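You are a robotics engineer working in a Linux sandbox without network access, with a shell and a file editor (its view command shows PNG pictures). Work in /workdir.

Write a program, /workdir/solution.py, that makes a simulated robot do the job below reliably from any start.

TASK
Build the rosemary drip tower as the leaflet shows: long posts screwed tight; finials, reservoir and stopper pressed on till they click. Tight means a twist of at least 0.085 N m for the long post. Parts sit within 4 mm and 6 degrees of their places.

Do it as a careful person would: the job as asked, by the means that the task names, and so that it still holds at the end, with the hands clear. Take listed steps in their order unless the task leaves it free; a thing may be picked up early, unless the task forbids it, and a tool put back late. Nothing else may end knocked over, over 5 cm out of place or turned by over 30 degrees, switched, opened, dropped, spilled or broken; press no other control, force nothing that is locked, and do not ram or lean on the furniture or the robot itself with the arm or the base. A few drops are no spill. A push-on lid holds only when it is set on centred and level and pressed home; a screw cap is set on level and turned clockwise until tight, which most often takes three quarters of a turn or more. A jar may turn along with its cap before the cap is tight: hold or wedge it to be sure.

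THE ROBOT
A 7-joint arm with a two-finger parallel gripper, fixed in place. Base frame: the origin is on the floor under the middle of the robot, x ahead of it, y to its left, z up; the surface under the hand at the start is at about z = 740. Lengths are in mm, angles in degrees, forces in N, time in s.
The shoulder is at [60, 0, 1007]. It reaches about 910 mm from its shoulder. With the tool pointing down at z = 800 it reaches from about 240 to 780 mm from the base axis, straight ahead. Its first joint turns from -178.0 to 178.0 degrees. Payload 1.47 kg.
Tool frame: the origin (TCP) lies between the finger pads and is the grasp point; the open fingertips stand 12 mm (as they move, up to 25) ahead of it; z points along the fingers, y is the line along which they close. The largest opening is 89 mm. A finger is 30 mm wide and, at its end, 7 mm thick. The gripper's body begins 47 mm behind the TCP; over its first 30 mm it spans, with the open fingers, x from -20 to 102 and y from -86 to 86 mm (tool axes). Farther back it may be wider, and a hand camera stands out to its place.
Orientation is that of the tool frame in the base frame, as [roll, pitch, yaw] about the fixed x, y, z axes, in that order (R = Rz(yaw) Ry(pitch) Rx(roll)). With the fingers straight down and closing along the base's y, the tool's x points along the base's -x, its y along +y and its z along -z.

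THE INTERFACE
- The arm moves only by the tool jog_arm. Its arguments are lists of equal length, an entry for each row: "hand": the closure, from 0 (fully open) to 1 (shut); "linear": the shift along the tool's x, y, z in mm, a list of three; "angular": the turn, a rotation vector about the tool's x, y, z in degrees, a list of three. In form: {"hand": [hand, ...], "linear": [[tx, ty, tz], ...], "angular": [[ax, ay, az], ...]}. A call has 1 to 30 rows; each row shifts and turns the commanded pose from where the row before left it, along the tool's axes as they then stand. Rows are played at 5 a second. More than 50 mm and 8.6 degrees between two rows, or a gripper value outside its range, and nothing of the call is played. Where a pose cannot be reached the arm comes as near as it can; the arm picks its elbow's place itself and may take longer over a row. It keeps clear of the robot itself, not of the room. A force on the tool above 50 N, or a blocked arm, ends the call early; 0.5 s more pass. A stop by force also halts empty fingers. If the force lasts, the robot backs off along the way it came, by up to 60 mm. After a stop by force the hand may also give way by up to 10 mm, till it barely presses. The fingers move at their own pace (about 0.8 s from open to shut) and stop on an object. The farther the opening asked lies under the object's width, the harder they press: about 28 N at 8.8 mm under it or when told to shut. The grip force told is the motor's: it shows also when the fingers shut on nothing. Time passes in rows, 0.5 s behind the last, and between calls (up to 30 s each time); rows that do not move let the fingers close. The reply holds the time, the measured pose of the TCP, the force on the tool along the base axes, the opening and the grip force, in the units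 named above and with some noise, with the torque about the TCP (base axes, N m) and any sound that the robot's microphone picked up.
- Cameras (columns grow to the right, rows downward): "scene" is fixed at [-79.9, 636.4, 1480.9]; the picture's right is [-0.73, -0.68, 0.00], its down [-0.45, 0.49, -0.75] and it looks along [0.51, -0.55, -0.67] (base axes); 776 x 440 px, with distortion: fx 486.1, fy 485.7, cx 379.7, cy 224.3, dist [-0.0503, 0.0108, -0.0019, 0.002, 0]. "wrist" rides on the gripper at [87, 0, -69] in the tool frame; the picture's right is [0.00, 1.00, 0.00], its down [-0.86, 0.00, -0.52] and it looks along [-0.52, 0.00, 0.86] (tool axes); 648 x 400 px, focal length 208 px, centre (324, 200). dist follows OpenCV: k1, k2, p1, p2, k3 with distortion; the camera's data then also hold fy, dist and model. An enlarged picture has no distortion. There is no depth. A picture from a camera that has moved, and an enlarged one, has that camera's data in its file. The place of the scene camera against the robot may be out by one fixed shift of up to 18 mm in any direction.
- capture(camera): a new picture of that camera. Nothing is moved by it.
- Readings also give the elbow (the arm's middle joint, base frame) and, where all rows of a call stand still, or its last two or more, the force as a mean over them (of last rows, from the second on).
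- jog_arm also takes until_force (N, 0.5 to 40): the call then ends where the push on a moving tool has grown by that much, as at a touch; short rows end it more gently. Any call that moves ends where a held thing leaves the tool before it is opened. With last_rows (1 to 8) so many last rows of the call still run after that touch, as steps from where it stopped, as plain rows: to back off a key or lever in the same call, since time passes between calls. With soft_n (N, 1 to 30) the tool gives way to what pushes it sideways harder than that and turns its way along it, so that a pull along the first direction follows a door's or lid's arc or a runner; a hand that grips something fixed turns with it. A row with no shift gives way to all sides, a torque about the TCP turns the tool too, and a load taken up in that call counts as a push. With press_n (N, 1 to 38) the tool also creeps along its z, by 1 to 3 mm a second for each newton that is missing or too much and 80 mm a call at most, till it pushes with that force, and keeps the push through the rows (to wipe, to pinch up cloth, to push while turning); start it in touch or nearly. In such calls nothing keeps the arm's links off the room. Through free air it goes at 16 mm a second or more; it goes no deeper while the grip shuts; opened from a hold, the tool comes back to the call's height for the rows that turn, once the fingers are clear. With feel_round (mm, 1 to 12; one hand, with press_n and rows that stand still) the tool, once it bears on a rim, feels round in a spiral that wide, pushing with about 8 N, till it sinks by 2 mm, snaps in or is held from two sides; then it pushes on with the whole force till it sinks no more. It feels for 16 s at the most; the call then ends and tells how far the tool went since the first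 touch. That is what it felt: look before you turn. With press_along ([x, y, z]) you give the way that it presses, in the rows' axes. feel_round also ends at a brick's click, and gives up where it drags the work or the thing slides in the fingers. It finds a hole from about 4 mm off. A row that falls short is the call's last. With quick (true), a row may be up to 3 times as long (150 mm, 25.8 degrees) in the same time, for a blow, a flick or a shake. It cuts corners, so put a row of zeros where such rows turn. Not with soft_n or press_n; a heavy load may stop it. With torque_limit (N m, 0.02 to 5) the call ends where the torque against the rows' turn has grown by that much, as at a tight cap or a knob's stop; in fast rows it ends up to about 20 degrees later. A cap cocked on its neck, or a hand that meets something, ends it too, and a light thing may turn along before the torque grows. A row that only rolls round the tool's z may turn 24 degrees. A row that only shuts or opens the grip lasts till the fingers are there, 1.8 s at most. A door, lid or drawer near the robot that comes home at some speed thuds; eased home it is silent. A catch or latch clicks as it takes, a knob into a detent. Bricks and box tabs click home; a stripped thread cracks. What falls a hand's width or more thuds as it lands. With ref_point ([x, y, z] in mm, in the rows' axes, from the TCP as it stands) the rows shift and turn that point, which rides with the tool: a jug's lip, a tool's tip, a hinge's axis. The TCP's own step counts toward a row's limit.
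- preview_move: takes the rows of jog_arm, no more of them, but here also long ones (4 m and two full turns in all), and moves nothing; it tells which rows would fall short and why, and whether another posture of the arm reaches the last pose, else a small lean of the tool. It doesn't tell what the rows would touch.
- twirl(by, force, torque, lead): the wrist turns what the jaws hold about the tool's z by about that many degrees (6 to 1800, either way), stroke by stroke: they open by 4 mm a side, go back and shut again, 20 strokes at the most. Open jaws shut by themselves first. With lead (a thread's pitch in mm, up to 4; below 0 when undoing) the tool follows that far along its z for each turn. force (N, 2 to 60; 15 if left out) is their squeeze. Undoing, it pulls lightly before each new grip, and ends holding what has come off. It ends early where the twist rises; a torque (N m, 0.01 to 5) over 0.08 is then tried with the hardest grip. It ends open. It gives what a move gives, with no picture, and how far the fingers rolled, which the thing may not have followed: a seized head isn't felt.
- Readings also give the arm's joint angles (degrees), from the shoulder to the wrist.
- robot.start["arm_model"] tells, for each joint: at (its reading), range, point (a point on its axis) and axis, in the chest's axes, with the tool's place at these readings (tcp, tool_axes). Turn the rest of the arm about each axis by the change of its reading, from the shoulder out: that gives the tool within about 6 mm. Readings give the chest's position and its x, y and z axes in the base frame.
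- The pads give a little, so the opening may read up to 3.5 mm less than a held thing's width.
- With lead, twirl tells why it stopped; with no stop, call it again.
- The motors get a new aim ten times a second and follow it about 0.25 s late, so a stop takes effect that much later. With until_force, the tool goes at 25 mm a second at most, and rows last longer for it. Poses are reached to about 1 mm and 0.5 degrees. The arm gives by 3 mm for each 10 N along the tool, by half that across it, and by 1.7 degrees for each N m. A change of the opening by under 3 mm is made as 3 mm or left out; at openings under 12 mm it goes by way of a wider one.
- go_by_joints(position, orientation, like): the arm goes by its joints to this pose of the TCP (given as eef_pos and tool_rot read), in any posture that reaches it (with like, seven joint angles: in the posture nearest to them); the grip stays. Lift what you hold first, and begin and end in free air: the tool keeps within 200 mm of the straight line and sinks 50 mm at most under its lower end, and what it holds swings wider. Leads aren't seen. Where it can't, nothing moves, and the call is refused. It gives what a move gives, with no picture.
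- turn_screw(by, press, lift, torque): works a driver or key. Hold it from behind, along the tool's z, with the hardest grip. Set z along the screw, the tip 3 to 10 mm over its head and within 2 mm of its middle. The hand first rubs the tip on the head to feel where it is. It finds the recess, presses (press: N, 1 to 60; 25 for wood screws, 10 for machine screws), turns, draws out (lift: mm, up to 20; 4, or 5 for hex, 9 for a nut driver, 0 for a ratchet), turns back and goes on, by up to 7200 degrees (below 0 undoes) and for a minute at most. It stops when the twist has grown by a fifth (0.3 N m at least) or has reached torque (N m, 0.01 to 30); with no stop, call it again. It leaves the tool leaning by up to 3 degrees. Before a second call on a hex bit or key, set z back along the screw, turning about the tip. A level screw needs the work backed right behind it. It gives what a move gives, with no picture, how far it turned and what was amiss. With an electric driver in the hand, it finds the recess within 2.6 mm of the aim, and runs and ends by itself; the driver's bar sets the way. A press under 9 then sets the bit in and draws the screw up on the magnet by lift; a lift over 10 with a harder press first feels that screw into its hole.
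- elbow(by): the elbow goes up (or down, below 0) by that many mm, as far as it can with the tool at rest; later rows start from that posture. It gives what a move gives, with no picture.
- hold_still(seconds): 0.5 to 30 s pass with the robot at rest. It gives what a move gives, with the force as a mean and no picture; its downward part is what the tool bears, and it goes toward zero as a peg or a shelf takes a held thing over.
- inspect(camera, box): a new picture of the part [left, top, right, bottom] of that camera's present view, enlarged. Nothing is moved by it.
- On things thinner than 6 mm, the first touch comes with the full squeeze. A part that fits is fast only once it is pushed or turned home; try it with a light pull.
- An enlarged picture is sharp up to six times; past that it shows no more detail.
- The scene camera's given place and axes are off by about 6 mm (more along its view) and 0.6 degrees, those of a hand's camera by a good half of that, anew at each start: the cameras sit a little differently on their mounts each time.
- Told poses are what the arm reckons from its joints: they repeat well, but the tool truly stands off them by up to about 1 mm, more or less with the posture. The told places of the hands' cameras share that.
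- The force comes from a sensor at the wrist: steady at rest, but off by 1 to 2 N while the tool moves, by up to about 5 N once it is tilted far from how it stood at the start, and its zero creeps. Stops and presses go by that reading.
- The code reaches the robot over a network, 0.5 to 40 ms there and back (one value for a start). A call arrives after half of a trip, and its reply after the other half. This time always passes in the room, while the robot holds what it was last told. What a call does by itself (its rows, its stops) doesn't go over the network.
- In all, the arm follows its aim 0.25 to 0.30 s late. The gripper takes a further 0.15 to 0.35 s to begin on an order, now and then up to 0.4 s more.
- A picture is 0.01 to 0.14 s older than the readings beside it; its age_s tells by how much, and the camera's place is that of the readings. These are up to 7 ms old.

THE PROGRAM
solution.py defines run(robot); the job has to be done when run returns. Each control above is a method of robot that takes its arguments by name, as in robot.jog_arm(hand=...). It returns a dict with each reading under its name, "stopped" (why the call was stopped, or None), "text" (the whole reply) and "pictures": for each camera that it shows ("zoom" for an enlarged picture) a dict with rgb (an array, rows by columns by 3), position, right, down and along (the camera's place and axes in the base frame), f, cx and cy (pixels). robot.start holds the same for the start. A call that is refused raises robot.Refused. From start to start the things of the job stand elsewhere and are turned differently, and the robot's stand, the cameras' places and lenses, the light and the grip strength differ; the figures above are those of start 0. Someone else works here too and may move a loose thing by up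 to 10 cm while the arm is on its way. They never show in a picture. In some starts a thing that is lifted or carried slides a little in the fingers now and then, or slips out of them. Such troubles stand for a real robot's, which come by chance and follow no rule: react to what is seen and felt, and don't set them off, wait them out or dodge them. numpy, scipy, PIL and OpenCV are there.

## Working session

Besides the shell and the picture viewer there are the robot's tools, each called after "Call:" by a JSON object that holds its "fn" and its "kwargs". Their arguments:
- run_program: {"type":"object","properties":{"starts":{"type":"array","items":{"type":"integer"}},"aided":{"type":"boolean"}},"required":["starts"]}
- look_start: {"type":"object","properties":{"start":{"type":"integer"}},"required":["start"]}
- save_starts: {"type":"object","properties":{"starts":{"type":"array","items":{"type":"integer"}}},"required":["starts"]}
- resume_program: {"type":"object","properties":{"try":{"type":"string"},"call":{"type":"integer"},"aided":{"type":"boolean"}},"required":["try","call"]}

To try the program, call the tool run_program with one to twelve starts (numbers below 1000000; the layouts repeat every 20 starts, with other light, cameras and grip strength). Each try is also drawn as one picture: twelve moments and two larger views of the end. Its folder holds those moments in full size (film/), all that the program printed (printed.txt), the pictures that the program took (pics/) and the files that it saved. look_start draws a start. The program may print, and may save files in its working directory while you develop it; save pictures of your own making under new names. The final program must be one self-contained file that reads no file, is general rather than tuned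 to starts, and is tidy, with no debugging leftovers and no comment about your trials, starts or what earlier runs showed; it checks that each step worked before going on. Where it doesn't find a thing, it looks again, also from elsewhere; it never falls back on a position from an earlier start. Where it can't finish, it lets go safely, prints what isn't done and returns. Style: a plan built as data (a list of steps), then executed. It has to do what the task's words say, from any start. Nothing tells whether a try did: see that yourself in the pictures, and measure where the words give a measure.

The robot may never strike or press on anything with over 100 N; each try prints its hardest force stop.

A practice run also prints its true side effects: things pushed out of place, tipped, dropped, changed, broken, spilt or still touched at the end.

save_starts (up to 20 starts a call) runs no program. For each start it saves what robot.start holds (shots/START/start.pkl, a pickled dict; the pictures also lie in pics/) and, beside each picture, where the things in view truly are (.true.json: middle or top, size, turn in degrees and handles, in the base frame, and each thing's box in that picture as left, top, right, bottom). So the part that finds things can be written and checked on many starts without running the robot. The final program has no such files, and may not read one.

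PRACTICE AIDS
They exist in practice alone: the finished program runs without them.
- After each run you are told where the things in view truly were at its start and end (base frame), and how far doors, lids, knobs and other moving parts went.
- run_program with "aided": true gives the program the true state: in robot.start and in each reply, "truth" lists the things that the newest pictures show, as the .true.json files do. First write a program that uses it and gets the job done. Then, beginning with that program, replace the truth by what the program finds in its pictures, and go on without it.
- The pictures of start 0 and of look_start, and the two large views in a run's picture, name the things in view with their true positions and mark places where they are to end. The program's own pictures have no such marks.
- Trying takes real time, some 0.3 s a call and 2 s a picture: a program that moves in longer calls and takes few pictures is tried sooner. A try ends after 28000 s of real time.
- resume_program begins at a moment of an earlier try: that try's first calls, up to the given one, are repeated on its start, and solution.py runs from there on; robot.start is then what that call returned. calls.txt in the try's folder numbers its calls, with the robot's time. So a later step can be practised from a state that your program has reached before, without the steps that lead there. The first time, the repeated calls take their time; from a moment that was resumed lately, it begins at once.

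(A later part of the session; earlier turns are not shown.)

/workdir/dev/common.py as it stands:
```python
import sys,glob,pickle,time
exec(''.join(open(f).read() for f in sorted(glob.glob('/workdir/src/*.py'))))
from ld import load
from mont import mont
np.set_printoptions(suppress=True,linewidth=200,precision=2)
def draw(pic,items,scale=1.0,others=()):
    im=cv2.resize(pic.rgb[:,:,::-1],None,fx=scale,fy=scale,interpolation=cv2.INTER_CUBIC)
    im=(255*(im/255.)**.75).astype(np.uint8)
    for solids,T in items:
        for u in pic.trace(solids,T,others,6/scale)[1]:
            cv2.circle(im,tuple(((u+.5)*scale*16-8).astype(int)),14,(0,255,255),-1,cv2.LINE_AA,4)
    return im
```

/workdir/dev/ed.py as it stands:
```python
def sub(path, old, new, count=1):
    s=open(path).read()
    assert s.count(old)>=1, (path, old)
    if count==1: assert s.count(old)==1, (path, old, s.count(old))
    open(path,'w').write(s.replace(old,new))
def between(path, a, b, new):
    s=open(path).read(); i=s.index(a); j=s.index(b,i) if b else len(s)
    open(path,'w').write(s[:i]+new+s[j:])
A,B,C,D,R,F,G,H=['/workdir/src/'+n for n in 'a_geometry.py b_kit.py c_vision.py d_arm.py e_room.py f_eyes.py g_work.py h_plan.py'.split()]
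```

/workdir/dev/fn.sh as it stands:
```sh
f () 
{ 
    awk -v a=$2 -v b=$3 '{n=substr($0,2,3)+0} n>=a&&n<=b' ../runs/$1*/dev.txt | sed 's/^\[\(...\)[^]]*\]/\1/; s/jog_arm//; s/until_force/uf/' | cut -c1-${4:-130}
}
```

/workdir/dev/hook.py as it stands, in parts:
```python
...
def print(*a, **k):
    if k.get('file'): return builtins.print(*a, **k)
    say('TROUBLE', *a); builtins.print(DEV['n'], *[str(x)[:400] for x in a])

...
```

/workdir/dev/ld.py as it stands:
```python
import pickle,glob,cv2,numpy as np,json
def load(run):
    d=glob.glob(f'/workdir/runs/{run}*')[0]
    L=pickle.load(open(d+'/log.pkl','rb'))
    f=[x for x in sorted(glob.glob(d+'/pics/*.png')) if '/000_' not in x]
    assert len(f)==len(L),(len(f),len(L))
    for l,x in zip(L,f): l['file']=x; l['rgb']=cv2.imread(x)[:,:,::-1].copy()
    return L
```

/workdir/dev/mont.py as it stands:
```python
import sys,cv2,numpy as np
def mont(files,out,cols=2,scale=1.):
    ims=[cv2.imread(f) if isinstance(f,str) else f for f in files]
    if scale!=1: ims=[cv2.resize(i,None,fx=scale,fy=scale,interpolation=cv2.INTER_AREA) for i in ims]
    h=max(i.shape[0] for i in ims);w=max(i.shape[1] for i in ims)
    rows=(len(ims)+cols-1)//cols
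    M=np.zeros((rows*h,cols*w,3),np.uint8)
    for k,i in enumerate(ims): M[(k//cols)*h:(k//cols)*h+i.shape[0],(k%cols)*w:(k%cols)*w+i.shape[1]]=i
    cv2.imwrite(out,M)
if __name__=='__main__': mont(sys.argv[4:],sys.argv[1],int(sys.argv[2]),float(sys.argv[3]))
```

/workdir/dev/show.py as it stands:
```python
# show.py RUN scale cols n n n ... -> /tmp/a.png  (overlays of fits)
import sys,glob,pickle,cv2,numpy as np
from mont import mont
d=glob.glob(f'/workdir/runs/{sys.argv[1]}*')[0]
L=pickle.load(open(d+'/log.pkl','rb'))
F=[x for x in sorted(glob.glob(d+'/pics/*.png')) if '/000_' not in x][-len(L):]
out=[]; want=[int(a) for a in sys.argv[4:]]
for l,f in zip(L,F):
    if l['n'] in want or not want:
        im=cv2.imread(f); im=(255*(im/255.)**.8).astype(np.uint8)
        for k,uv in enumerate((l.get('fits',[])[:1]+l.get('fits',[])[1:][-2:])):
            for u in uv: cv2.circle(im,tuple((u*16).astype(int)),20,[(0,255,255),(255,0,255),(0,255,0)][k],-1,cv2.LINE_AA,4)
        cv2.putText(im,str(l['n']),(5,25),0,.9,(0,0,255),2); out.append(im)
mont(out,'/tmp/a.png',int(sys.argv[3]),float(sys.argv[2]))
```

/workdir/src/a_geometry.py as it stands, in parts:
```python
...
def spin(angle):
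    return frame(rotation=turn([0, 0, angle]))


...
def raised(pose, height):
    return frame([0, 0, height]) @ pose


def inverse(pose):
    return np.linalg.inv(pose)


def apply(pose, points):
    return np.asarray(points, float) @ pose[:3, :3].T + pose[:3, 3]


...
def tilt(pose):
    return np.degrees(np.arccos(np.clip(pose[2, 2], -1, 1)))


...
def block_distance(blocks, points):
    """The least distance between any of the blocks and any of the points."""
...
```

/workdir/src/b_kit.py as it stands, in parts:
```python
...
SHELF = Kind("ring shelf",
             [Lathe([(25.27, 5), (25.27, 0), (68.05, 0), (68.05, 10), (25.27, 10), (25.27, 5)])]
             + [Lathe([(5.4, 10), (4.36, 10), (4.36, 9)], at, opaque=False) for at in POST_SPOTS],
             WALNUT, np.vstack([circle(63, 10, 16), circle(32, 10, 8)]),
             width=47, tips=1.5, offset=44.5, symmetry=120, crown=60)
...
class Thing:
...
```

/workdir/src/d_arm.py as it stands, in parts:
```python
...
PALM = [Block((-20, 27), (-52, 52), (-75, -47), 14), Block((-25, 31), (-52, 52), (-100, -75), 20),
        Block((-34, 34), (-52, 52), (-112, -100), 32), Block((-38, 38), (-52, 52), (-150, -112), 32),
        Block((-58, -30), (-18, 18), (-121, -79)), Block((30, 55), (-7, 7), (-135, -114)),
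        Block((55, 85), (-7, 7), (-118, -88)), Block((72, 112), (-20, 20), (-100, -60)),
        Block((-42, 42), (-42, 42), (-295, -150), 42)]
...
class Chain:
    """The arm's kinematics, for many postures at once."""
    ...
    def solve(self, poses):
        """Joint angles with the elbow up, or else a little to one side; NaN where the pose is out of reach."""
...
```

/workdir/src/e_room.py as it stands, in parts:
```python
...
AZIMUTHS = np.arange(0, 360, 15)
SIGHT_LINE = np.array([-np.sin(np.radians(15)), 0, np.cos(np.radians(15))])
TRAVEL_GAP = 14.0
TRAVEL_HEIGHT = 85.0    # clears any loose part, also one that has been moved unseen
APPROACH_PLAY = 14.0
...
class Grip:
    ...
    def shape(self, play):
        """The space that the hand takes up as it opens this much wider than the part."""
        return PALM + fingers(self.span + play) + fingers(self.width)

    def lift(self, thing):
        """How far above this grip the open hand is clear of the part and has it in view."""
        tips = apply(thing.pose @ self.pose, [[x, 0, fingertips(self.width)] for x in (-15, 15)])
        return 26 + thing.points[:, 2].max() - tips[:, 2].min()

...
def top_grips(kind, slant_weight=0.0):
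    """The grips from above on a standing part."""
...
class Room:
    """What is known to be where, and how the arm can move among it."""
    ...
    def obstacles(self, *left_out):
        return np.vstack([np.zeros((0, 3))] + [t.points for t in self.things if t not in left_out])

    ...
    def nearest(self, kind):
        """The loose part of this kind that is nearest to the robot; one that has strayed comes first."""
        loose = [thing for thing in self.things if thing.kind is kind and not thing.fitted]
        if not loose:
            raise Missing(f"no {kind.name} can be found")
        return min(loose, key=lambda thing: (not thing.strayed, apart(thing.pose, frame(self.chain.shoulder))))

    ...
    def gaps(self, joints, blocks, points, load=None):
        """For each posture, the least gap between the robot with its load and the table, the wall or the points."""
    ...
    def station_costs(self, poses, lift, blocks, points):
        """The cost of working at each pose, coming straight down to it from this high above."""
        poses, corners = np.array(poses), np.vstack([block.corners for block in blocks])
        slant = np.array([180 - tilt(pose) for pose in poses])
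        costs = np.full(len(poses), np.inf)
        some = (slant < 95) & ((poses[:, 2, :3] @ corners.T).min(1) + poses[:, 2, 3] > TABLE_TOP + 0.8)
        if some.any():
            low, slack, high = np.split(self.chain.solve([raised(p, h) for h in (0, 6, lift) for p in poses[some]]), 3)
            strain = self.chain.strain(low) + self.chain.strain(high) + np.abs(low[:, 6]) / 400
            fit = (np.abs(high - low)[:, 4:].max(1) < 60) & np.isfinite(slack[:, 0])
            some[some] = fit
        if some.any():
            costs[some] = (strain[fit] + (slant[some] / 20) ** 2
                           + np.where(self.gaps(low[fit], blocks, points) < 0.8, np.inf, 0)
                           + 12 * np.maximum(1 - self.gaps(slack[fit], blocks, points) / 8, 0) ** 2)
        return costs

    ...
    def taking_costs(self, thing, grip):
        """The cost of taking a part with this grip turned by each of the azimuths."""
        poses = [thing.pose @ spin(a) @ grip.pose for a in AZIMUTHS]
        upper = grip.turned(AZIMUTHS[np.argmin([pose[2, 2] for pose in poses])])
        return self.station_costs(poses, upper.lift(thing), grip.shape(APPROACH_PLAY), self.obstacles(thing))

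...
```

Call:
{"fn": "run_program", "kwargs": {"starts": [1,7,10,11,12,13,14,15,16,17,18,19], "aided": true}}

```text
start 1: the program ran to its end; ended at 762 s after 362 calls; force stops 0; side effects: none; picture: runs/026_start1/film.png
truly, at the start (base frame, mm): tower base middle [447.0, 407.0, 757.0], turned -33.0 degrees; short post middle [278.0, 596.0, 791.0], turned -16.0 degrees; short post middle [331.0, 582.0, 791.0], turned -16.0 degrees; short post middle [384.0, 567.0, 791.0], turned -16.0 degrees; ring shelf middle [583.0, 264.0, 745.0], turned -36.0 degrees; ring shelf middle [847.0, 222.0, 745.0], turned -127.0 degrees; drip dish middle [182.0, 461.0, 747.0], turned -46.0 degrees; small carafe middle [290.0, 471.0, 773.0], turned -5.0 degrees; infusion cup middle [314.0, 260.0, 770.0], turned 136.0 degrees; steel filter middle [283.0, 341.0, 766.0], turned -134.0 degrees; rosemary pod middle [580.0, 3.0, 769.0], turned -144.0 degrees; spreader lid middle [697.0, 162.0, 748.0], turned 80.0 degrees; long post middle [292.0, 648.0, 810.0], turned -16.0 degrees; finial middle [631.0, 385.0, 751.0], turned -73.0 degrees; long post middle [345.0, 634.0, 810.0], turned -16.0 degrees; finial middle [253.0, 418.0, 751.0], turned 49.0 degrees
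truly, at the end (base frame, mm): tower base middle [448.0, 407.0, 757.0], turned -33.0 degrees; short post middle [478.0, 452.0, 923.0], turned -22.0 degrees; short post middle [394.0, 410.0, 923.0], turned -35.0 degrees; short post middle [473.0, 359.0, 923.0], turned 12.0 degrees; ring shelf middle [449.0, 407.0, 873.0], turned -33.0 degrees; ring shelf middle [847.0, 222.0, 745.0], turned -127.0 degrees; drip dish middle [449.0, 408.0, 766.0], turned -64.0 degrees; small carafe middle [450.0, 408.0, 796.0], turned -8.0 degrees; infusion cup middle [449.0, 407.0, 874.0], turned 134.0 degrees; steel filter middle [449.0, 407.0, 888.0], turned -152.0 degrees; spreader lid middle [450.0, 408.0, 923.0], turned 107.0 degrees; drip valve middle [558.0, 90.0, 761.0], turned 32.0 degrees; long post middle [477.0, 452.0, 827.0], turned -19.0 degrees; finial middle [631.0, 385.0, 751.0], turned -73.0 degrees; long post middle [394.0, 410.0, 827.0], turned -4.0 degrees; finial middle [253.0, 418.0, 751.0], turned 49.0 degrees
358 FAILED the ring shelf can't be taken where it lies

start 7: the program ran to its end; ended at 1291 s after 679 calls; force stops 0; side effects: none; picture: runs/026_start7/film.png
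truly, at the start (base frame, mm): tower base middle [495.0, 387.0, 757.0], turned -136.0 degrees; short post middle [239.0, 614.0, 791.0], turned -13.0 degrees; short post middle [293.0, 601.0, 791.0], turned -13.0 degrees; short post middle [346.0, 589.0, 791.0], turned -13.0 degrees; ring shelf middle [679.0, 267.0, 745.0], turned -49.0 degrees; ring shelf middle [837.0, 121.0, 745.0], turned -12.0 degrees; drip dish middle [108.0, 615.0, 747.0], turned 34.0 degrees; small carafe middle [243.0, 506.0, 773.0], turned -46.0 degrees; infusion cup middle [274.0, 414.0, 770.0], turned -54.0 degrees; steel filter middle [127.0, 490.0, 766.0], turned -130.0 degrees; rosemary pod middle [584.0, 195.0, 769.0], turned 149.0 degrees; spreader lid middle [517.0, 138.0, 748.0], turned 121.0 degrees; drip valve middle [358.0, 217.0, 761.0], turned 73.0 degrees; long post middle [251.0, 666.0, 810.0], turned -13.0 degrees; finial middle [163.0, 383.0, 751.0], turned -122.0 degrees; long post middle [305.0, 654.0, 810.0], turned -13.0 degrees
truly, at the end (base frame, mm): tower base middle [493.0, 387.0, 757.0], turned -135.0 degrees; short post middle [440.0, 373.0, 923.0], turned -34.0 degrees; ring shelf middle [492.0, 387.0, 873.0], turned -15.0 degrees; ring shelf middle [492.0, 386.0, 953.0], turned -15.0 degrees; drip dish middle [492.0, 387.0, 766.0], turned 10.0 degrees; small carafe middle [491.0, 388.0, 796.0], turned -46.0 degrees; infusion cup middle [491.0, 387.0, 874.0], turned -69.0 degrees; drip valve middle [491.0, 386.0, 968.0], turned 88.0 degrees; long post middle [507.0, 439.0, 828.0], turned -82.0 degrees; finial middle [440.0, 373.0, 969.0], turned -168.0 degrees; long post middle [441.0, 373.0, 827.0], turned -87.0 degrees; finial middle [531.0, 348.0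, 969.0], turned -52.0 degrees; finial middle [507.0, 439.0, 969.0], turned -89.0 degrees; amber reservoir middle [491.0, 386.0, 1016.0], turned 105.0 degrees; stopper middle [491.0, 386.0, 1056.0], turned 132.0 degrees
126 drip dish: the drip dish sits badly in the hand
130 drip dish: the drip dish slipped from the fingers
201 drip dish: the drip dish isn't where it was

start 10: the program ran to its end; ended at 1095 s after 570 calls; force stops 0; side effects: none; picture: runs/026_start10/film.png
truly, at the start (base frame, mm): tower base middle [488.0, 384.0, 757.0], turned -44.0 degrees; short post middle [250.0, 568.0, 791.0], turned -30.0 degrees; short post middle [298.0, 540.0, 791.0], turned -30.0 degrees; short post middle [346.0, 513.0, 791.0], turned -30.0 degrees; ring shelf middle [672.0, 251.0, 745.0], turned 144.0 degrees; ring shelf middle [830.0, 146.0, 745.0], turned 145.0 degrees; drip dish middle [243.0, 750.0, 747.0], turned 119.0 degrees; small carafe middle [231.0, 363.0, 773.0], turned 24.0 degrees; infusion cup middle [152.0, 493.0, 770.0], turned 59.0 degrees; steel filter middle [126.0, 637.0, 766.0], turned -26.0 degrees; rosemary pod middle [299.0, 275.0, 769.0], turned -161.0 degrees; spreader lid middle [298.0, 411.0, 748.0], turned -99.0 degrees; drip valve middle [617.0, 87.0, 761.0], turned 17.0 degrees; long post middle [277.0, 614.0, 810.0], turned -30.0 degrees; finial middle [190.0, 416.0, 751.0], turned 148.0 degrees; long post middle [325.0, 587.0, 810.0], turned -30.0 degrees
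truly, at the end (base frame, mm): tower base middle [488.0, 383.0, 757.0], turned -44.0 degrees; short post middle [504.0, 331.0, 923.0], turned -14.0 degrees; short post middle [436.0, 396.0, 923.0], turned -88.0 degrees; short post middle [526.0, 422.0, 923.0], turned -74.0 degrees; ring shelf middle [489.0, 384.0, 873.0], turned -164.0 degrees; ring shelf middle [489.0, 383.0, 953.0], turned -164.0 degrees; drip dish middle [488.0, 383.0, 766.0], turned -76.0 degrees; small carafe middle [488.0, 384.0, 796.0], turned 9.0 degrees; infusion cup middle [489.0, 384.0, 874.0], turned 20.0 degrees; steel filter middle [490.0, 384.0, 888.0], turned -70.0 degrees; spreader lid middle [491.0, 383.0, 923.0], turned -98.0 degrees; drip valve middle [489.0, 383.0, 968.0], turned 48.0 degrees; long post middle [503.0, 331.0, 828.0], turned -68.0 degrees; finial middle [526.0, 422.0, 969.0], turned 103.0 degrees; long post middle [436.0, 396.0, 828.0], turned -65.0 degrees; finial middle [504.0, 331.0, 969.0], turned 121.0 degrees
175 infusion cup: the infusion cup isn't where it was

start 11: the program ran to its end; ended at 1134 s after 566 calls; force stops 0; side effects: none; picture: runs/026_start11/film.png
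truly, at the start (base frame, mm): tower base middle [353.0, 393.0, 757.0], turned -46.0 degrees; short post middle [201.0, 670.0, 791.0], turned -44.0 degrees; short post middle [241.0, 631.0, 791.0], turned -44.0 degrees; short post middle [280.0, 593.0, 791.0], turned -44.0 degrees; ring shelf middle [545.0, 320.0, 745.0], turned -53.0 degrees; ring shelf middle [654.0, 202.0, 745.0], turned -45.0 degrees; drip dish middle [111.0, 776.0, 747.0], turned -103.0 degrees; small carafe middle [61.0, 692.0, 773.0], turned -119.0 degrees; infusion cup middle [102.0, 461.0, 770.0], turned 148.0 degrees; steel filter middle [234.0, 293.0, 766.0], turned 149.0 degrees; rosemary pod middle [207.0, 485.0, 769.0], turned 129.0 degrees; spreader lid middle [396.0, 151.0, 748.0], turned 161.0 degrees; drip valve middle [560.0, 90.0, 761.0], turned -25.0 degrees; long post middle [239.0, 709.0, 810.0], turned -44.0 degrees; finial middle [77.0, 597.0, 751.0], turned -29.0 degrees; long post middle [278.0, 670.0, 810.0], turned -44.0 degrees
truly, at the end (base frame, mm): tower base middle [352.0, 393.0, 757.0], turned -47.0 degrees; short post middle [299.0, 409.0, 923.0], turned -121.0 degrees; ring shelf middle [351.0, 394.0, 873.0], turned -47.0 degrees; ring shelf middle [351.0, 393.0, 953.0], turned -47.0 degrees; drip dish middle [350.0, 393.0, 766.0], turned -74.0 degrees; small carafe middle [350.0, 394.0, 796.0], turned 134.0 degrees; infusion cup middle [350.0, 394.0, 874.0], turned 115.0 degrees; steel filter middle [350.0, 394.0, 888.0], turned 175.0 degrees; drip valve middle [350.0, 393.0, 968.0], turned 17.0 degrees; long post middle [364.0, 340.0, 827.0], turned -76.0 degrees; finial middle [364.0, 340.0, 969.0], turned -60.0 degrees; long post middle [300.0,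 409.0, 828.0], turned -54.0 degrees; finial middle [299.0, 409.0, 969.0], turned 75.0 degrees; long post middle [391.0, 430.0, 828.0], turned -52.0 degrees; finial middle [391.0, 430.0, 969.0], turned -125.0 degrees; amber reservoir middle [486.0, 450.0, 768.0], turned -50.0 degrees
234 steel filter: the steel filter isn't where it was
540 reservoir: there is no clear way for the arm
542 reservoir: there is no clear way for the arm
544 reservoir: there is no clear way for the arm
546 reservoir: there is no clear way for the arm
548 reservoir: there is no clear way for the arm
550 reservoir: there is no clear way for the arm
552 reservoir: there is no clear way for the arm
554 reservoir: there is no clear way for the arm
556 reservoir: there is no clear way for the arm
558 reservoir: there is no clear way for the arm
560 reservoir: there is no clear way for the arm
562 reservoir: there is no clear way for the arm
562 FAILED the reservoir can't be fitted

start 12: the program ran to its end; ended at 363 s after 159 calls; force stops 0; side effects: none; picture: runs/026_start12/film.png
truly, at the start (base frame, mm): tower base middle [341.0, 510.0, 757.0], turned 144.0 degrees; short post middle [164.0, 692.0, 791.0], turned -38.0 degrees; short post middle [207.0, 658.0, 791.0], turned -38.0 degrees; short post middle [251.0, 625.0, 791.0], turned -38.0 degrees; ring shelf middle [499.0, 318.0, 745.0], turned -125.0 degrees; ring shelf middle [711.0, 150.0, 745.0], turned -156.0 degrees; drip dish middle [-21.0, 683.0, 747.0], turned -18.0 degrees; small carafe middle [137.0, 609.0, 773.0], turned 84.0 degrees; infusion cup middle [20.0, 554.0, 770.0], turned 124.0 degrees; steel filter middle [194.0, 431.0, 766.0], turned -129.0 degrees; rosemary pod middle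 [441.0, 79.0, 769.0], turned -3.0 degrees; spreader lid middle [299.0, 285.0, 748.0], turned -3.0 degrees; drip valve middle [585.0, 220.0, 761.0], turned -38.0 degrees; long post middle [197.0, 734.0, 810.0], turned -38.0 degrees; finial middle [122.0, 766.0, 751.0], turned -116.0 degrees; long post middle [240.0, 701.0, 810.0], turned -38.0 degrees
truly, at the end (base frame, mm): tower base middle [341.0, 510.0, 757.0], turned 144.0 degrees; short post middle [607.0, -54.0, 785.0], turned -128.0 degrees; short post middle [207.0, 658.0, 791.0], turned -38.0 degrees; short post middle [365.0, 355.0, 785.0], turned -113.0 degrees; ring shelf middle [499.0, 318.0, 745.0], turned -125.0 degrees; ring shelf middle [711.0, 150.0, 745.0], turned -156.0 degrees; drip dish middle [-21.0, 683.0, 747.0], turned -18.0 degrees; small carafe middle [493.0, 171.0, 773.0], turned 9.0 degrees; infusion cup middle [20.0, 554.0, 770.0], turned 124.0 degrees; steel filter middle [194.0, 431.0, 766.0], turned -129.0 degrees; rosemary pod middle [441.0, 79.0, 769.0], turned -3.0 degrees; spreader lid middle [299.0, 285.0, 748.0], turned -3.0 degrees; drip valve middle [585.0, 220.0, 761.0], turned -38.0 degrees; long post middle [619.0, 412.0, 804.0], turned -81.0 degrees; finial middle [122.0, 766.0, 751.0], turned -116.0 degrees; long post middle [690.0, 342.0, 804.0], turned -101.0 degrees
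53 long post 1: the long post slipped from the fingers
155 FAILED the long post can't be taken where it lies

start 13: the program ran to its end; ended at 1241 s after 675 calls; force stops 0; side effects: none; picture: runs/026_start13/film.png
truly, at the start (base frame, mm): tower base middle [328.0, 357.0, 757.0], turned -42.0 degrees; short post middle [215.0, 587.0, 791.0], turned -41.0 degrees; short post middle [257.0, 551.0, 791.0], turned -41.0 degrees; short post middle [298.0, 515.0, 791.0], turned -41.0 degrees; ring shelf middle [550.0, 193.0, 745.0], turned -50.0 degrees; ring shelf middle [756.0, 114.0, 745.0], turned -127.0 degrees; drip dish middle [101.0, 578.0, 747.0], turned -60.0 degrees; small carafe middle [383.0, 711.0, 773.0], turned 144.0 degrees; infusion cup middle [-11.0, 550.0, 770.0], turned -61.0 degrees; steel filter middle [99.0, 431.0, 766.0], turned -159.0 degrees; rosemary pod middle [363.0, 169.0, 769.0], turned -27.0 degrees; spreader lid middle [456.0, 113.0, 748.0], turned 89.0 degrees; drip valve middle [524.0, 433.0, 761.0], turned -171.0 degrees; long post middle [251.0, 627.0, 810.0], turned -41.0 degrees; finial middle [166.0, 323.0, 751.0], turned 60.0 degrees; long post middle [292.0, 591.0, 810.0], turned -41.0 degrees
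truly, at the end (base frame, mm): tower base middle [327.0, 359.0, 757.0], turned -42.0 degrees; short post middle [344.0, 308.0, 923.0], turned -66.0 degrees; short post middle [275.0, 370.0, 923.0], turned -115.0 degrees; short post middle [364.0, 399.0, 923.0], turned -83.0 degrees; ring shelf middle [328.0, 360.0, 873.0], turned -42.0 degrees; ring shelf middle [328.0, 360.0, 953.0], turned -42.0 degrees; drip dish middle [328.0, 360.0, 766.0], turned -102.0 degrees; small carafe middle [328.0, 361.0, 796.0], turned 71.0 degrees; infusion cup middle [328.0, 361.0, 874.0], turned -42.0 degrees; steel filter middle [328.0, 362.0, 888.0], turned 160.0 degrees; spreader lid middle [328.0, 364.0, 923.0], turned 123.0 degrees; drip valve middle [328.0, 361.0, 968.0], turned -168.0 degrees; long post middle [344.0, 307.0, 828.0], turned -59.0 degrees; finial middle [364.0, 399.0, 969.0], turned 47.0 degrees; long post middle [275.0, 370.0, 828.0], turned -61.0 degrees; finial middle [344.0, 308.0, 969.0], turned -130.0 degrees
143 lower shelf: the ring shelf isn't where it was
246 infusion cup: the infusion cup doesn't go in

start 14: the program ran to its end; ended at 1169 s after 616 calls; force stops 0; side effects: none; picture: runs/026_start14/film.png
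truly, at the start (base frame, mm): tower base middle [340.0, 441.0, 757.0], turned -57.0 degrees; short post middle [190.0, 660.0, 791.0], turned -41.0 degrees; short post middle [231.0, 624.0, 791.0], turned -41.0 degrees; short post middle [273.0, 588.0, 791.0], turned -41.0 degrees; ring shelf middle [540.0, 377.0, 745.0], turned -42.0 degrees; ring shelf middle [712.0, 230.0, 745.0], turned 100.0 degrees; drip dish middle [-46.0, 567.0, 747.0], turned -3.0 degrees; small carafe middle [35.0, 478.0, 773.0], turned -37.0 degrees; infusion cup middle [30.0, 723.0, 770.0], turned -120.0 degrees; steel filter middle [140.0, 532.0, 766.0], turned -141.0 degrees; rosemary pod middle [276.0, 217.0, 769.0], turned -56.0 degrees; spreader lid middle [390.0, 234.0, 748.0], turned 34.0 degrees; drip valve middle [479.0, 97.0, 761.0], turned 175.0 degrees; long post middle [225.0, 701.0, 810.0], turned -41.0 degrees; finial middle [334.0, 750.0, 751.0], turned -92.0 degrees; long post middle [267.0, 665.0, 810.0], turned -41.0 degrees
truly, at the end (base frame, mm): tower base middle [341.0, 442.0, 757.0], turned -57.0 degrees; short post middle [344.0, 389.0, 923.0], turned -67.0 degrees; short post middle [293.0, 467.0, 923.0], turned -129.0 degrees; short post middle [386.0, 472.0, 923.0], turned -84.0 degrees; ring shelf middle [341.0, 443.0, 873.0], turned -57.0 degrees; ring shelf middle [341.0, 443.0, 953.0], turned -177.0 degrees; drip dish middle [341.0, 443.0, 766.0], turned 120.0 degrees; small carafe middle [343.0, 444.0, 796.0], turned -95.0 degrees; infusion cup middle [341.0, 444.0, 874.0], turned -148.0 degrees; steel filter middle [342.0, 445.0, 888.0], turned -153.0 degrees; spreader lid middle [342.0, 445.0, 923.0], turned 68.0 degrees; drip valve middle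 [342.0, 444.0, 968.0], turned -137.0 degrees; long post middle [343.0, 388.0, 828.0], turned -60.0 degrees; finial middle [344.0, 389.0, 969.0], turned -89.0 degrees; long post middle [293.0, 467.0, 828.0], turned -63.0 degrees; finial middle [386.0, 472.0, 969.0], turned 25.0 degrees

start 15: the program ran to its end; ended at 1387 s after 738 calls; force stops 0; side effects: none; picture: runs/026_start15/film.png
truly, at the start (base frame, mm): tower base middle [417.0, 379.0, 757.0], turned -35.0 degrees; short post middle [227.0, 640.0, 791.0], turned -72.0 degrees; short post middle [245.0, 588.0, 791.0], turned -72.0 degrees; short post middle [262.0, 536.0, 791.0], turned -72.0 degrees; ring shelf middle [573.0, 272.0, 745.0], turned -135.0 degrees; ring shelf middle [859.0, 208.0, 745.0], turned 60.0 degrees; drip dish middle [226.0, 410.0, 747.0], turned 161.0 degrees; small carafe middle [155.0, 516.0, 773.0], turned -26.0 degrees; infusion cup middle [297.0, 256.0, 770.0], turned 9.0 degrees; steel filter middle [194.0, 309.0, 766.0], turned 175.0 degrees; rosemary pod middle [334.0, 178.0, 769.0], turned 91.0 degrees; spreader lid middle [498.0, 16.0, 748.0], turned 100.0 degrees; drip valve middle [668.0, 139.0, 761.0], turned -145.0 degrees; long post middle [278.0, 657.0, 810.0], turned -72.0 degrees; finial middle [-5.0, 522.0, 751.0], turned 32.0 degrees; long post middle [296.0, 605.0, 810.0], turned -72.0 degrees
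truly, at the end (base frame, mm): tower base middle [417.0, 378.0, 757.0], turned -35.0 degrees; short post middle [440.0, 329.0, 923.0], turned -59.0 degrees; short post middle [363.0, 382.0, 923.0], turned -135.0 degrees; short post middle [448.0, 423.0, 923.0], turned -106.0 degrees; ring shelf middle [417.0, 379.0, 873.0], turned -155.0 degrees; ring shelf middle [417.0, 379.0, 953.0], turned -154.0 degrees; drip dish middle [416.0, 378.0, 766.0], turned 141.0 degrees; small carafe middle [417.0, 379.0, 796.0], turned -48.0 degrees; infusion cup middle [417.0, 378.0, 874.0], turned 35.0 degrees; steel filter middle [417.0, 378.0, 888.0], turned 156.0 degrees; drip valve middle [417.0, 379.0, 968.0], turned -120.0 degrees; long post middle [440.0, 329.0, 828.0], turned -99.0 degrees; finial middle [363.0, 382.0, 969.0], turned 43.0 degrees; long post middle [363.0, 382.0, 828.0], turned -83.0 degrees; finial middle [440.0, 329.0, 969.0], turned 71.0 degrees; long post middle [448.0, 422.0, 828.0], turned -87.0 degrees
340 finial 1: the finial slipped from the fingers
513 reservoir: the reservoir slipped from the fingers
531 reservoir: the reservoir can't be reached by the fingers
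550 reservoir: the reservoir can't be reached by the fingers
569 reservoir: the reservoir can't be reached by the fingers
588 reservoir: the reservoir can't be reached by the fingers
607 reservoir: the reservoir can't be reached by the fingers
626 reservoir: the reservoir can't be reached by the fingers

start 16: the program ran to its end; ended at 930 s after 370 calls; force stops 0; side effects: none; picture: runs/026_start16/film.png
truly, at the start (base frame, mm): tower base middle [470.0, 498.0, 757.0], turned 134.0 degrees; short post middle [252.0, 667.0, 791.0], turned -27.0 degrees; short post middle [301.0, 642.0, 791.0], turned -27.0 degrees; short post middle [351.0, 617.0, 791.0], turned -27.0 degrees; ring shelf middle [657.0, 286.0, 745.0], turned -171.0 degrees; ring shelf middle [902.0, 172.0, 745.0], turned 110.0 degrees; drip dish middle [154.0, 614.0, 747.0], turned -71.0 degrees; small carafe middle [261.0, 534.0, 773.0], turned -83.0 degrees; infusion cup middle [168.0, 492.0, 770.0], turned 125.0 degrees; steel filter middle [45.0, 640.0, 766.0], turned -157.0 degrees; rosemary pod middle [574.0, 131.0, 769.0], turned -133.0 degrees; spreader lid middle [496.0, 180.0, 748.0], turned 36.0 degrees; drip valve middle [656.0, 72.0, 761.0], turned -55.0 degrees; long post middle [277.0, 715.0, 810.0], turned -27.0 degrees; finial middle [304.0, 326.0, 751.0], turned -19.0 degrees; long post middle [326.0, 690.0, 810.0], turned -27.0 degrees
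truly, at the end (base frame, mm): tower base middle [470.0, 497.0, 757.0], turned 133.0 degrees; short post middle [522.0, 481.0, 923.0], turned -88.0 degrees; short post middle [431.0, 459.0, 923.0], turned -88.0 degrees; short post middle [458.0, 549.0, 923.0], turned -58.0 degrees; ring shelf middle [471.0, 496.0, 873.0], turned -106.0 degrees; ring shelf middle [902.0, 172.0, 745.0], turned 110.0 degrees; drip dish middle [470.0, 495.0, 766.0], turned -163.0 degrees; small carafe middle [470.0, 494.0, 796.0], turned -117.0 degrees; infusion cup middle [472.0, 496.0, 874.0], turned 94.0 degrees; steel filter middle [472.0, 496.0, 888.0], turned 119.0 degrees; spreader lid middle [472.0, 494.0, 923.0], turned 65.0 degrees; drip valve middle [656.0, 72.0, 761.0], turned -55.0 degrees; long post middle [522.0, 481.0, 828.0], turned -32.0 degrees; finial middle [304.0, 326.0, 751.0], turned -19.0 degrees; long post middle [431.0, 459.0, 828.0], turned -63.0 degrees; finial middle [365.0, 242.0, 751.0], turned 14.0 degrees
110 long post 3: the long post slipped from the fingers
237 steel filter: the steel filter isn't where it was
366 FAILED the ring shelf can't be taken where it lies

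start 17: the program ran to its end; ended at 1038 s after 543 calls; force stops 0; side effects: none; picture: runs/026_start17/film.png
truly, at the start (base frame, mm): tower base middle [324.0, 422.0, 757.0], turned 140.0 degrees; short post middle [182.0, 636.0, 791.0], turned -44.0 degrees; short post middle [221.0, 597.0, 791.0], turned -44.0 degrees; short post middle [260.0, 559.0, 791.0], turned -44.0 degrees; ring shelf middle [533.0, 350.0, 745.0], turned -40.0 degrees; ring shelf middle [696.0, 28.0, 745.0], turned -167.0 degrees; drip dish middle [84.0, 457.0, 747.0], turned -84.0 degrees; small carafe middle [167.0, 735.0, 773.0], turned -29.0 degrees; infusion cup middle [154.0, 541.0, 770.0], turned 41.0 degrees; steel filter middle [207.0, 338.0, 766.0], turned -95.0 degrees; rosemary pod middle [505.0, 106.0, 769.0], turned 64.0 degrees; spreader lid middle [308.0, 234.0, 748.0], turned 73.0 degrees; drip valve middle [744.0, 292.0, 761.0], turned -121.0 degrees; long post middle [219.0, 674.0, 810.0], turned -44.0 degrees; finial middle [98.0, 584.0, 751.0], turned 100.0 degrees; long post middle [259.0, 636.0, 810.0], turned -44.0 degrees
truly, at the end (base frame, mm): tower base middle [324.0, 421.0, 757.0], turned 140.0 degrees; short post middle [290.0, 380.0, 923.0], turned -55.0 degrees; short post middle [306.0, 472.0, 923.0], turned -40.0 degrees; ring shelf middle [324.0, 421.0, 873.0], turned 20.0 degrees; ring shelf middle [325.0, 421.0, 953.0], turned -100.0 degrees; drip dish middle [325.0, 420.0, 766.0], turned 176.0 degrees; small carafe middle [325.0, 419.0, 796.0], turned -54.0 degrees; infusion cup middle [325.0, 421.0, 874.0], turned 31.0 degrees; steel filter middle [325.0, 421.0, 888.0], turned -120.0 degrees; drip valve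 middle [325.0, 421.0, 968.0], turned -87.0 degrees; finial middle [306.0, 472.0, 969.0], turned 75.0 degrees; long post middle [290.0, 380.0, 828.0], turned -47.0 degrees; finial middle [290.0, 380.0, 969.0], turned 169.0 degrees; long post middle [306.0, 472.0, 828.0], turned -44.0 degrees; finial middle [378.0, 412.0, 969.0], turned 69.0 degrees; amber reservoir middle [325.0, 421.0, 1016.0], turned 109.0 degrees

start 18: the program ran to its end; ended at 1326 s after 729 calls; force stops 1, the hardest at 50 N; side effects: none; picture: runs/026_start18/film.png
truly, at the start (base frame, mm): tower base middle [313.0, 267.0, 757.0], turned -38.0 degrees; short post middle [223.0, 599.0, 791.0], turned -44.0 degrees; short post middle [262.0, 560.0, 791.0], turned -44.0 degrees; short post middle [301.0, 522.0, 791.0], turned -44.0 degrees; ring shelf middle [648.0, 291.0, 745.0], turned 53.0 degrees; ring shelf middle [793.0, 30.0, 745.0], turned 158.0 degrees; drip dish middle [164.0, 545.0, 747.0], turned 129.0 degrees; small carafe middle [27.0, 570.0, 773.0], turned 58.0 degrees; infusion cup middle [279.0, 432.0, 770.0], turned 139.0 degrees; steel filter middle [461.0, 312.0, 766.0], turned -45.0 degrees; rosemary pod middle [467.0, 98.0, 769.0], turned 53.0 degrees; spreader lid middle [398.0, 381.0, 748.0], turned 111.0 degrees; drip valve middle [435.0, 172.0, 761.0], turned -25.0 degrees; long post middle [260.0, 638.0, 810.0], turned -44.0 degrees; finial middle [436.0, 518.0, 751.0], turned 70.0 degrees; long post middle [300.0, 599.0, 810.0], turned -44.0 degrees
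truly, at the end (base frame, mm): tower base middle [315.0, 267.0, 757.0], turned -38.0 degrees; short post middle [261.0, 274.0, 923.0], turned -68.0 degrees; short post middle [348.0, 310.0, 923.0], turned -60.0 degrees; ring shelf middle [314.0, 266.0, 873.0], turned 82.0 degrees; ring shelf middle [315.0, 268.0, 953.0], turned 82.0 degrees; drip dish middle [316.0, 267.0, 766.0], turned -133.0 degrees; small carafe middle [315.0, 266.0, 796.0], turned 35.0 degrees; infusion cup middle [314.0, 266.0, 874.0], turned 132.0 degrees; steel filter middle [314.0, 266.0, 888.0], turned -36.0 degrees; drip valve middle [315.0, 268.0, 968.0], turned -4.0 degrees; long post middle [335.0, 217.0, 828.0], turned -75.0 degrees; finial middle [261.0, 274.0, 970.0], turned 45.0 degrees; long post middle [261.0, 274.0, 828.0], turned -60.0 degrees; finial middle [335.0, 217.0, 969.0], turned -111.0 degrees; long post middle [348.0, 309.0, 827.0], turned -67.0 degrees; finial middle [360.0, 223.0, 967.0], turned -85.0 degrees
368 upper shelf: the ring shelf isn't where it was
467 upper shelf: the ring shelf doesn't go in

start 19: the program ran to its end; ended at 1297 s after 665 calls; force stops 0; side effects: none; picture: runs/026_start19/film.png
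truly, at the start (base frame, mm): tower base middle [443.0, 442.0, 757.0], turned -42.0 degrees; short post middle [320.0, 671.0, 791.0], turned -52.0 degrees; short post middle [354.0, 628.0, 791.0], turned -52.0 degrees; short post middle [388.0, 584.0, 791.0], turned -52.0 degrees; ring shelf middle [645.0, 373.0, 745.0], turned -49.0 degrees; ring shelf middle [825.0, 180.0, 745.0], turned -111.0 degrees; drip dish middle [88.0, 645.0, 747.0], turned 100.0 degrees; small carafe middle [306.0, 803.0, 773.0], turned 88.0 degrees; infusion cup middle [263.0, 420.0, 770.0], turned 140.0 degrees; steel filter middle [256.0, 597.0, 766.0], turned -38.0 degrees; rosemary pod middle [687.0, 64.0, 769.0], turned 168.0 degrees; spreader lid middle [554.0, 247.0, 748.0], turned 48.0 degrees; long post middle [363.0, 704.0, 810.0], turned -52.0 degrees; finial middle [214.0, 455.0, 751.0], turned 18.0 degrees; long post middle [396.0, 661.0, 810.0], turned -52.0 degrees; finial middle [451.0, 269.0, 751.0], turned -68.0 degrees
truly, at the end (base frame, mm): tower base middle [442.0, 440.0, 757.0], turned -43.0 degrees; short post middle [389.0, 451.0, 923.0], turned -50.0 degrees; ring shelf middle [442.0, 439.0, 873.0], turned -42.0 degrees; ring shelf middle [441.0, 439.0, 953.0], turned -43.0 degrees; drip dish middle [442.0, 439.0, 766.0], turned 58.0 degrees; small carafe middle [442.0, 438.0, 796.0], turned -105.0 degrees; infusion cup middle [442.0, 439.0, 874.0], turned 128.0 degrees; drip valve middle [441.0, 438.0, 968.0], turned -17.0 degrees; finial middle [458.0, 388.0, 969.0], turned -25.0 degrees; long post middle [389.0, 452.0, 828.0], turned -77.0 degrees; finial middle [389.0, 451.0, 969.0], turned -36.0 degrees; finial middle [478.0, 480.0, 969.0], turned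 46.0 degrees; amber reservoir middle [441.0, 438.0, 1016.0], turned 62.0 degrees; stopper middle [441.0, 438.0, 1056.0], turned 49.0 degrees
```

```bash
cd /workdir/dev; cat t15.py | head -30; cat state.py; grep -h "plan ring" ../runs/026_start1/dev.txt ../runs/026_start16/dev.txt | cut -c1-150
```

```text
# staging planner offline: every kind, every rest, random places
from common import *
st=pickle.load(open(glob.glob(f'/workdir/runs/024_start{sys.argv[1]}*')[0]+'/states.pkl','rb'))
st=st[sorted(st)[int(sys.argv[2])]]
kinds={k.name:k for k in list(globals().values()) if isinstance(k,Kind)}
room=Room(Chain(st['start']),st['table'])
room.things=[Thing(kinds[k],p,f) for k,p,f,n in st['things']]
rng=np.random.default_rng(int(sys.argv[3]))
for kind in [k for k in kinds.values() if k.width and not k.symmetry and (len(sys.argv)<5 or k.name in sys.argv[4:])]:
    for rest in kind.rests[1:]:
        places=room.free_places(10.,kind.size+8); r=np.linalg.norm(places[:,:2]-[60,0],axis=1); places=places[(r<780)&(r>300)]
        p=places[rng.integers(len(places))]; yaw=rng.uniform(0,360)
        th=Thing(kind,frame(p)@spin(yaw)@rest); room.things.append(th)
        out=f'{kind.name} tilt {tilt(rest):.0f} r {np.hypot(p[0]-60,p[1]):.0f} dir {(yaw-bearing(p-[60,0,0])+180)%360-180:.0f}:'
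        t0=time.time()
        for _ in range(3):
            spots=room.spare_spots(th)[:3]
            for goal in [g for g in kind.stances if tilt(g)<tilt(th.pose)+5]:
                c=room.plan_carry(th,[s@goal for s in spots],side_grips(kind,[th.pose,goal]))
                if c: break
            if not c: out+=' NONE'; break
            out+=f' ->{tilt(goal):.0f} (lean {180-tilt(c.grip.pose):.0f} w{c.grip.width:.0f} q{c.grip.cost:.1f} c{c.cost:.1f})'
            costs=room.placing_costs(kind,c.grip,spots[0]@goal,0,room.obstacles(th))
            th.pose=c.grip.placings(spots[0]@goal)[costs.argmin()]
            if tilt(goal)<=kind.rights+1: break
        print(out,'%.0fs'%(time.time()-t0),flush=True); room.things.remove(th)
# state.py RUN CALL -> dev/st.py
import sys,glob,pickle,zlib,base64
S=pickle.load(open(glob.glob(f'/workdir/runs/{sys.argv[1]}*')[0]+'/states.pkl','rb'))
open('/workdir/dev/st.py','w').write('STATE = %r\n'%base64.b64encode(zlib.compress(pickle.dumps(S[int(sys.argv[2])]))).decode())
[149  481.0    52] plan ring shelf ('cost 0.1 lean 0', array([ 38.54, -22.25,  24.65]), 'tilt 0->0')
[358  756.2    63] plan ring shelf None
[358  756.2    64] plan ring shelf None
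[194  655.3   227] plan ring shelf ('cost 0.1 lean 0', array([-31.47,  31.47,  24.65]), 'tilt 0->0')
[366  923.1   248] plan ring shelf None
[366  923.1   248] plan ring shelf None
```

```bash
cd /workdir/dev; cat > st0.py <<'E'
from common import *
kinds={k.name:k for k in list(globals().values()) if isinstance(k,Kind)}
def room_at(run,n):
    d=glob.glob(f'/workdir/runs/{run}*')[0]
    S=pickle.load(open(d+'/states.pkl','rb')); st=S[max(k for k in S if k<=n)]
    room=Room(Chain(st['start']),st['table']); things=[x[:3] for x in st['things']]
    L=[l for l in pickle.load(open(d+'/log.pkl','rb')) if st['n']<l['n']<=n]
    if L: things=L[-1]['things']
    room.things=[Thing(kinds[k],p,f) for k,p,f in things]
    return room
E
cat > t22.py <<'E'
from st0 import *
for run,n in (('026_start1/',358),('026_start16',366)):
    room=room_at(run.rstrip('/') if 0 else run,n); th=room.nearest(SHELF); print(th.middle, np.hypot(*(th.middle-[60,0,0])[:2]))
    for g in top_grips(SHELF):
        c=room.taking_costs(th,g)
        poses=np.array([th.pose@spin(a)@g.pose for a in AZIMUTHS])
        J=room.chain.solve(poses); H=room.chain.solve([raised(p,g.lift(th)) for p in poses])
        if np.isfinite(J).any(): print('lean %.0f'%(180-tilt(g.pose)), 'low',np.isfinite(J[:,0]).sum(),'high',np.isfinite(H[:,0]).sum(),'cost',c.min().round(1),'lift %.0f'%g.lift(th),'palm',block_distance(PALM, apply(inverse(g.pose), SHELF.surface)).round(1), 'gap',room.gaps(J[np.isfinite(J[:,0])],g.shape(APPROACH_PLAY),room.obstacles(th)).max().round(1))
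E
python3 t22.py; grep -n "def plan_carry" -B22 -A32 src_ctx3/e_room.py | sed -n 1,5p; grep -n "def grips" -A16 src_ctx3/*.py | cut -d- -f3-
```

```text
90-                     TABLE_HALF[0] + 45 - hand[:, 0].max(),
91-                     segment_distance(links[3], links[5], tall) - LINK_RADIUS,
92-                     segment_distance(links[5], wrist, tall) - LINK_RADIUS]
93-            if load:
94-                part = pose @ load.pose
src_ctx3/e_room.py:19:def grips(thing):
    """The tool poses, in the part's frame, with which it may be held; each may yet be turned about its axis."""
    kind, tip = thing.kind, fingertips(thing.kind.width)
    if tilt(thing.pose) < 45:
        for lean, side in product(LEANS, (1, -1) if kind.offset else (0,)):
            tool = pointing(0, lean)
            corners = apply(tool, [[-15, 0, tip], [15, 0, tip]])
            crossing = apply(tool, [-15 * np.clip(lean / 40, -0.85, 0.85), 0, tip])
            yield frame([-crossing[0], side * kind.offset, kind.tips - corners[:, 2].min()]) @ tool
    else:
        for lean, depth in product(SIDE_LEANS, {min(kind.width / 2 - 1.5, most) for most in (7, 16)}):
            tool = pointing(0, lean)
            corners = apply(tool, [[-15, 0, tip], [15, 0, tip]])
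            corner = corners[corners[:, 0].argmax()]
            middle = corner[2] + (corners[:, 2].mean() - corner[2]) * max(0.2, 1 - abs(lean - 90) / 40)
            height = kind.waist - middle if kind.waist else kind.tips - corners[:, 2].min()
            if kind.waist or depth + 2 > np.ptp(corners[:, 0]):Traceback (most recent call last):
  File "/workdir/dev/t22.py", line 3, in <module>
    room=room_at(run.rstrip('/') if 0 else run,n); th=room.nearest(SHELF); print(th.middle, np.hypot(*(th.middle-[60,0,0])[:2]))
  File "/workdir/dev/st0.py", line 5, in room_at
    S=pickle.load(open(d+'/states.pkl','rb')); st=S[max(k for k in S if k<=n)]
                  ~~~~^^^^^^^^^^^^^^^^^^^^^^
FileNotFoundError: [Errno 2] No such file or directory: '/workdir/runs/026_start1/film/states.pkl'
```

```bash
cd /workdir/dev; sed -i "s#d=glob.glob(f'/workdir/runs/{run}\*')\[0\]#d=sorted(glob.glob(f'/workdir/runs/{run}*'))[0]#" st0.py ld.py show.py state.py; sed -i "s#026_start1/#026_start1#" t22.py; python3 t22.py
```

```text
[847.67 222.58 744.92] 818.5087402906266
lean 25 low 3 high 3 cost inf lift 34 palm 25.0 gap 0.8
lean 25 low 3 high 4 cost inf lift 34 palm 25.0 gap 0.8
lean 25 low 3 high 3 cost inf lift 34 palm 25.0 gap 0.8
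lean 25 low 3 high 3 cost inf lift 34 palm 25.0 gap 0.8
lean 35 low 6 high 6 cost inf lift 34 palm 25.0 gap 0.6
lean 35 low 5 high 6 cost inf lift 34 palm 25.0 gap 0.6
lean 35 low 5 high 6 cost inf lift 34 palm 25.0 gap 0.6
lean 35 low 6 high 6 cost inf lift 34 palm 25.0 gap 0.6
lean 45 low 6 high 6 cost inf lift 34 palm 25.0 gap 0.4
lean 45 low 6 high 6 cost inf lift 34 palm 25.0 gap 0.4
[904.26 169.19 745.11] 861.0478533597287
lean 45 low 4 high 4 cost inf lift 34 palm 25.0 gap 0.5
lean 45 low 3 high 4 cost inf lift 34 palm 25.0 gap 0.5
```

```bash
cd /workdir/dev; python3 - <<'E'
from ed import *
sub(R,"TABLE_TOP + 0.8)","TABLE_TOP + LEAST_GAP)")
sub(R,"points) < 0.8, np.inf, 0)","points) < LEAST_GAP, np.inf, 0)")
sub(R,"TRAVEL_GAP = 14.0\n","LEAST_GAP = 0.3\nTRAVEL_GAP = 14.0\n")
E
python3 t22.py; . ./fn.sh; f 026_start11 525 542 150 | grep -v "fit "; f 026_start11 562 570 150
```

```text
[847.67 222.58 744.92] 818.5087402906266
lean 25 low 3 high 3 cost 3.7 lift 34 palm 25.0 gap 0.8
lean 25 low 3 high 4 cost 3.7 lift 34 palm 25.0 gap 0.8
lean 25 low 3 high 3 cost 4.1 lift 34 palm 25.0 gap 0.8
lean 25 low 3 high 3 cost 4.0 lift 34 palm 25.0 gap 0.8
lean 35 low 6 high 6 cost 3.8 lift 34 palm 25.0 gap 0.6
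lean 35 low 5 high 6 cost 3.8 lift 34 palm 25.0 gap 0.6
lean 35 low 5 high 6 cost 4.0 lift 34 palm 25.0 gap 0.6
lean 35 low 6 high 6 cost 4.0 lift 34 palm 25.0 gap 0.6
lean 45 low 6 high 6 cost 6.5 lift 34 palm 25.0 gap 0.4
lean 45 low 6 high 6 cost 6.5 lift 34 palm 25.0 gap 0.4
[904.26 169.19 745.11] 861.0478533597287
lean 45 low 4 high 4 cost 7.2 lift 34 palm 25.0 gap 0.5
lean 45 low 3 high 4 cost 7.9 lift 34 palm 25.0 gap 0.5
525    1  [558.9, 90.2, 818.1] F [0.0, -0.3, -0.2] w 41.2   
526    7 {'uf': 8} [559.0, 90.0, 783.8] F [0.1, -0.5, -0.1] w 41.2   
527    1  [559.0, 90.0, 783.9] F [0.1, -0.4, 0.1] w 23.6   
528    4  [558.6, 89.4, 833.5] F [0.2, -0.3, -1.0] w 23.6   
529   go_by_joints 0  [558.6, 89.2, 988.7] F [0.7, -0.4, -1.0] w 23.6   [ 10   6   0 106   0  68  -5]
530   go_by_joints 0  [350.2, 392.5, 1045.2] F [0.3, -0.4, -1.0] w 23.6   [ 32   2  22 102  -1  77  -2]
533    1  [349.8, 392.6, 1041.9] F [0.1, -0.3, -0.9] w 23.6   
534    8 {'uf': 6.0} [348.9, 392.2, 1006.3] F [0.3, -0.3, -1.0] w 23.6   
535    22 {'uf': 6.0} [349.6, 392.5, 990.8] F [0.0, -0.9, 0.3] w 23.6 stopped in row 20: the force on the tool changed by as much as was asked; t  
535 short 0.3
536    1  [349.6, 392.5, 990.8] F [0.1, -0.8, 0.2] w 23.6   
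537    1  [349.6, 392.5, 990.8] F [0.2, -0.2, 0.1] w 34.8   
538    4  [349.0, 391.6, 1045.7] F [0.2, -0.4, -0.1] w 34.8   
539 === STATE drip valve
539 plan reservoir ('cost 17.2 lean 75', array([-8.63, -2.31, 47.61]), 'tilt 90->0')
540    1  [349.0, 391.9, 1045.4] F [0.0, -0.5, -0.2] w 70.8   
540 TROUBLE reservoir: there is no clear way for the arm
541    2  [349.0, 391.9, 1045.4] F [0.2, -0.3, -0.1] w 70.8   
542    2 {'uf': 25} [349.1, 391.9, 1065.9] F [0.2, -0.4, -0.3] w 70.8   
542 plan reservoir ('cost 17.2 lean 75', array([-8.63, -2.31, 47.61]), 'tilt 90->0')
542 TROUBLE reservoir: there is no clear way for the arm
562    2 {'uf': 25} [347.9, 392.2, 1262.3] F [-0.1, -0.2, -0.2] w 70.8  {'out of reach, approached as far as the arm can': 'row 2 (row 2: the arm is s
562 plan reservoir ('cost 17.2 lean 75', array([-8.63, -2.31, 47.61]), 'tilt 90->0')
562 TROUBLE reservoir: there is no clear way for the arm
562 TROUBLE FAILED the reservoir can't be fitted
563    2  [348.0, 392.1, 1262.0] F [0.0, -0.4, -0.2] w 70.8   
564    2 {'uf': 25} [348.2, 392.1, 1262.7] F [0.1, -0.5, -0.1] w 70.8  {'out of reach, approached as far as the arm can': 'row 1 (row 1: the arm is st
565   go_by_joints 0  [312.5, 343.2, 1293.2] F [0.2, -0.7, 0.3] w 70.8   [ 52  11   3  45  -1 124  -4]
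566    1  [312.4, 343.8, 1292.8] F [0.0, -0.5, 0.2] w 88.8   
```

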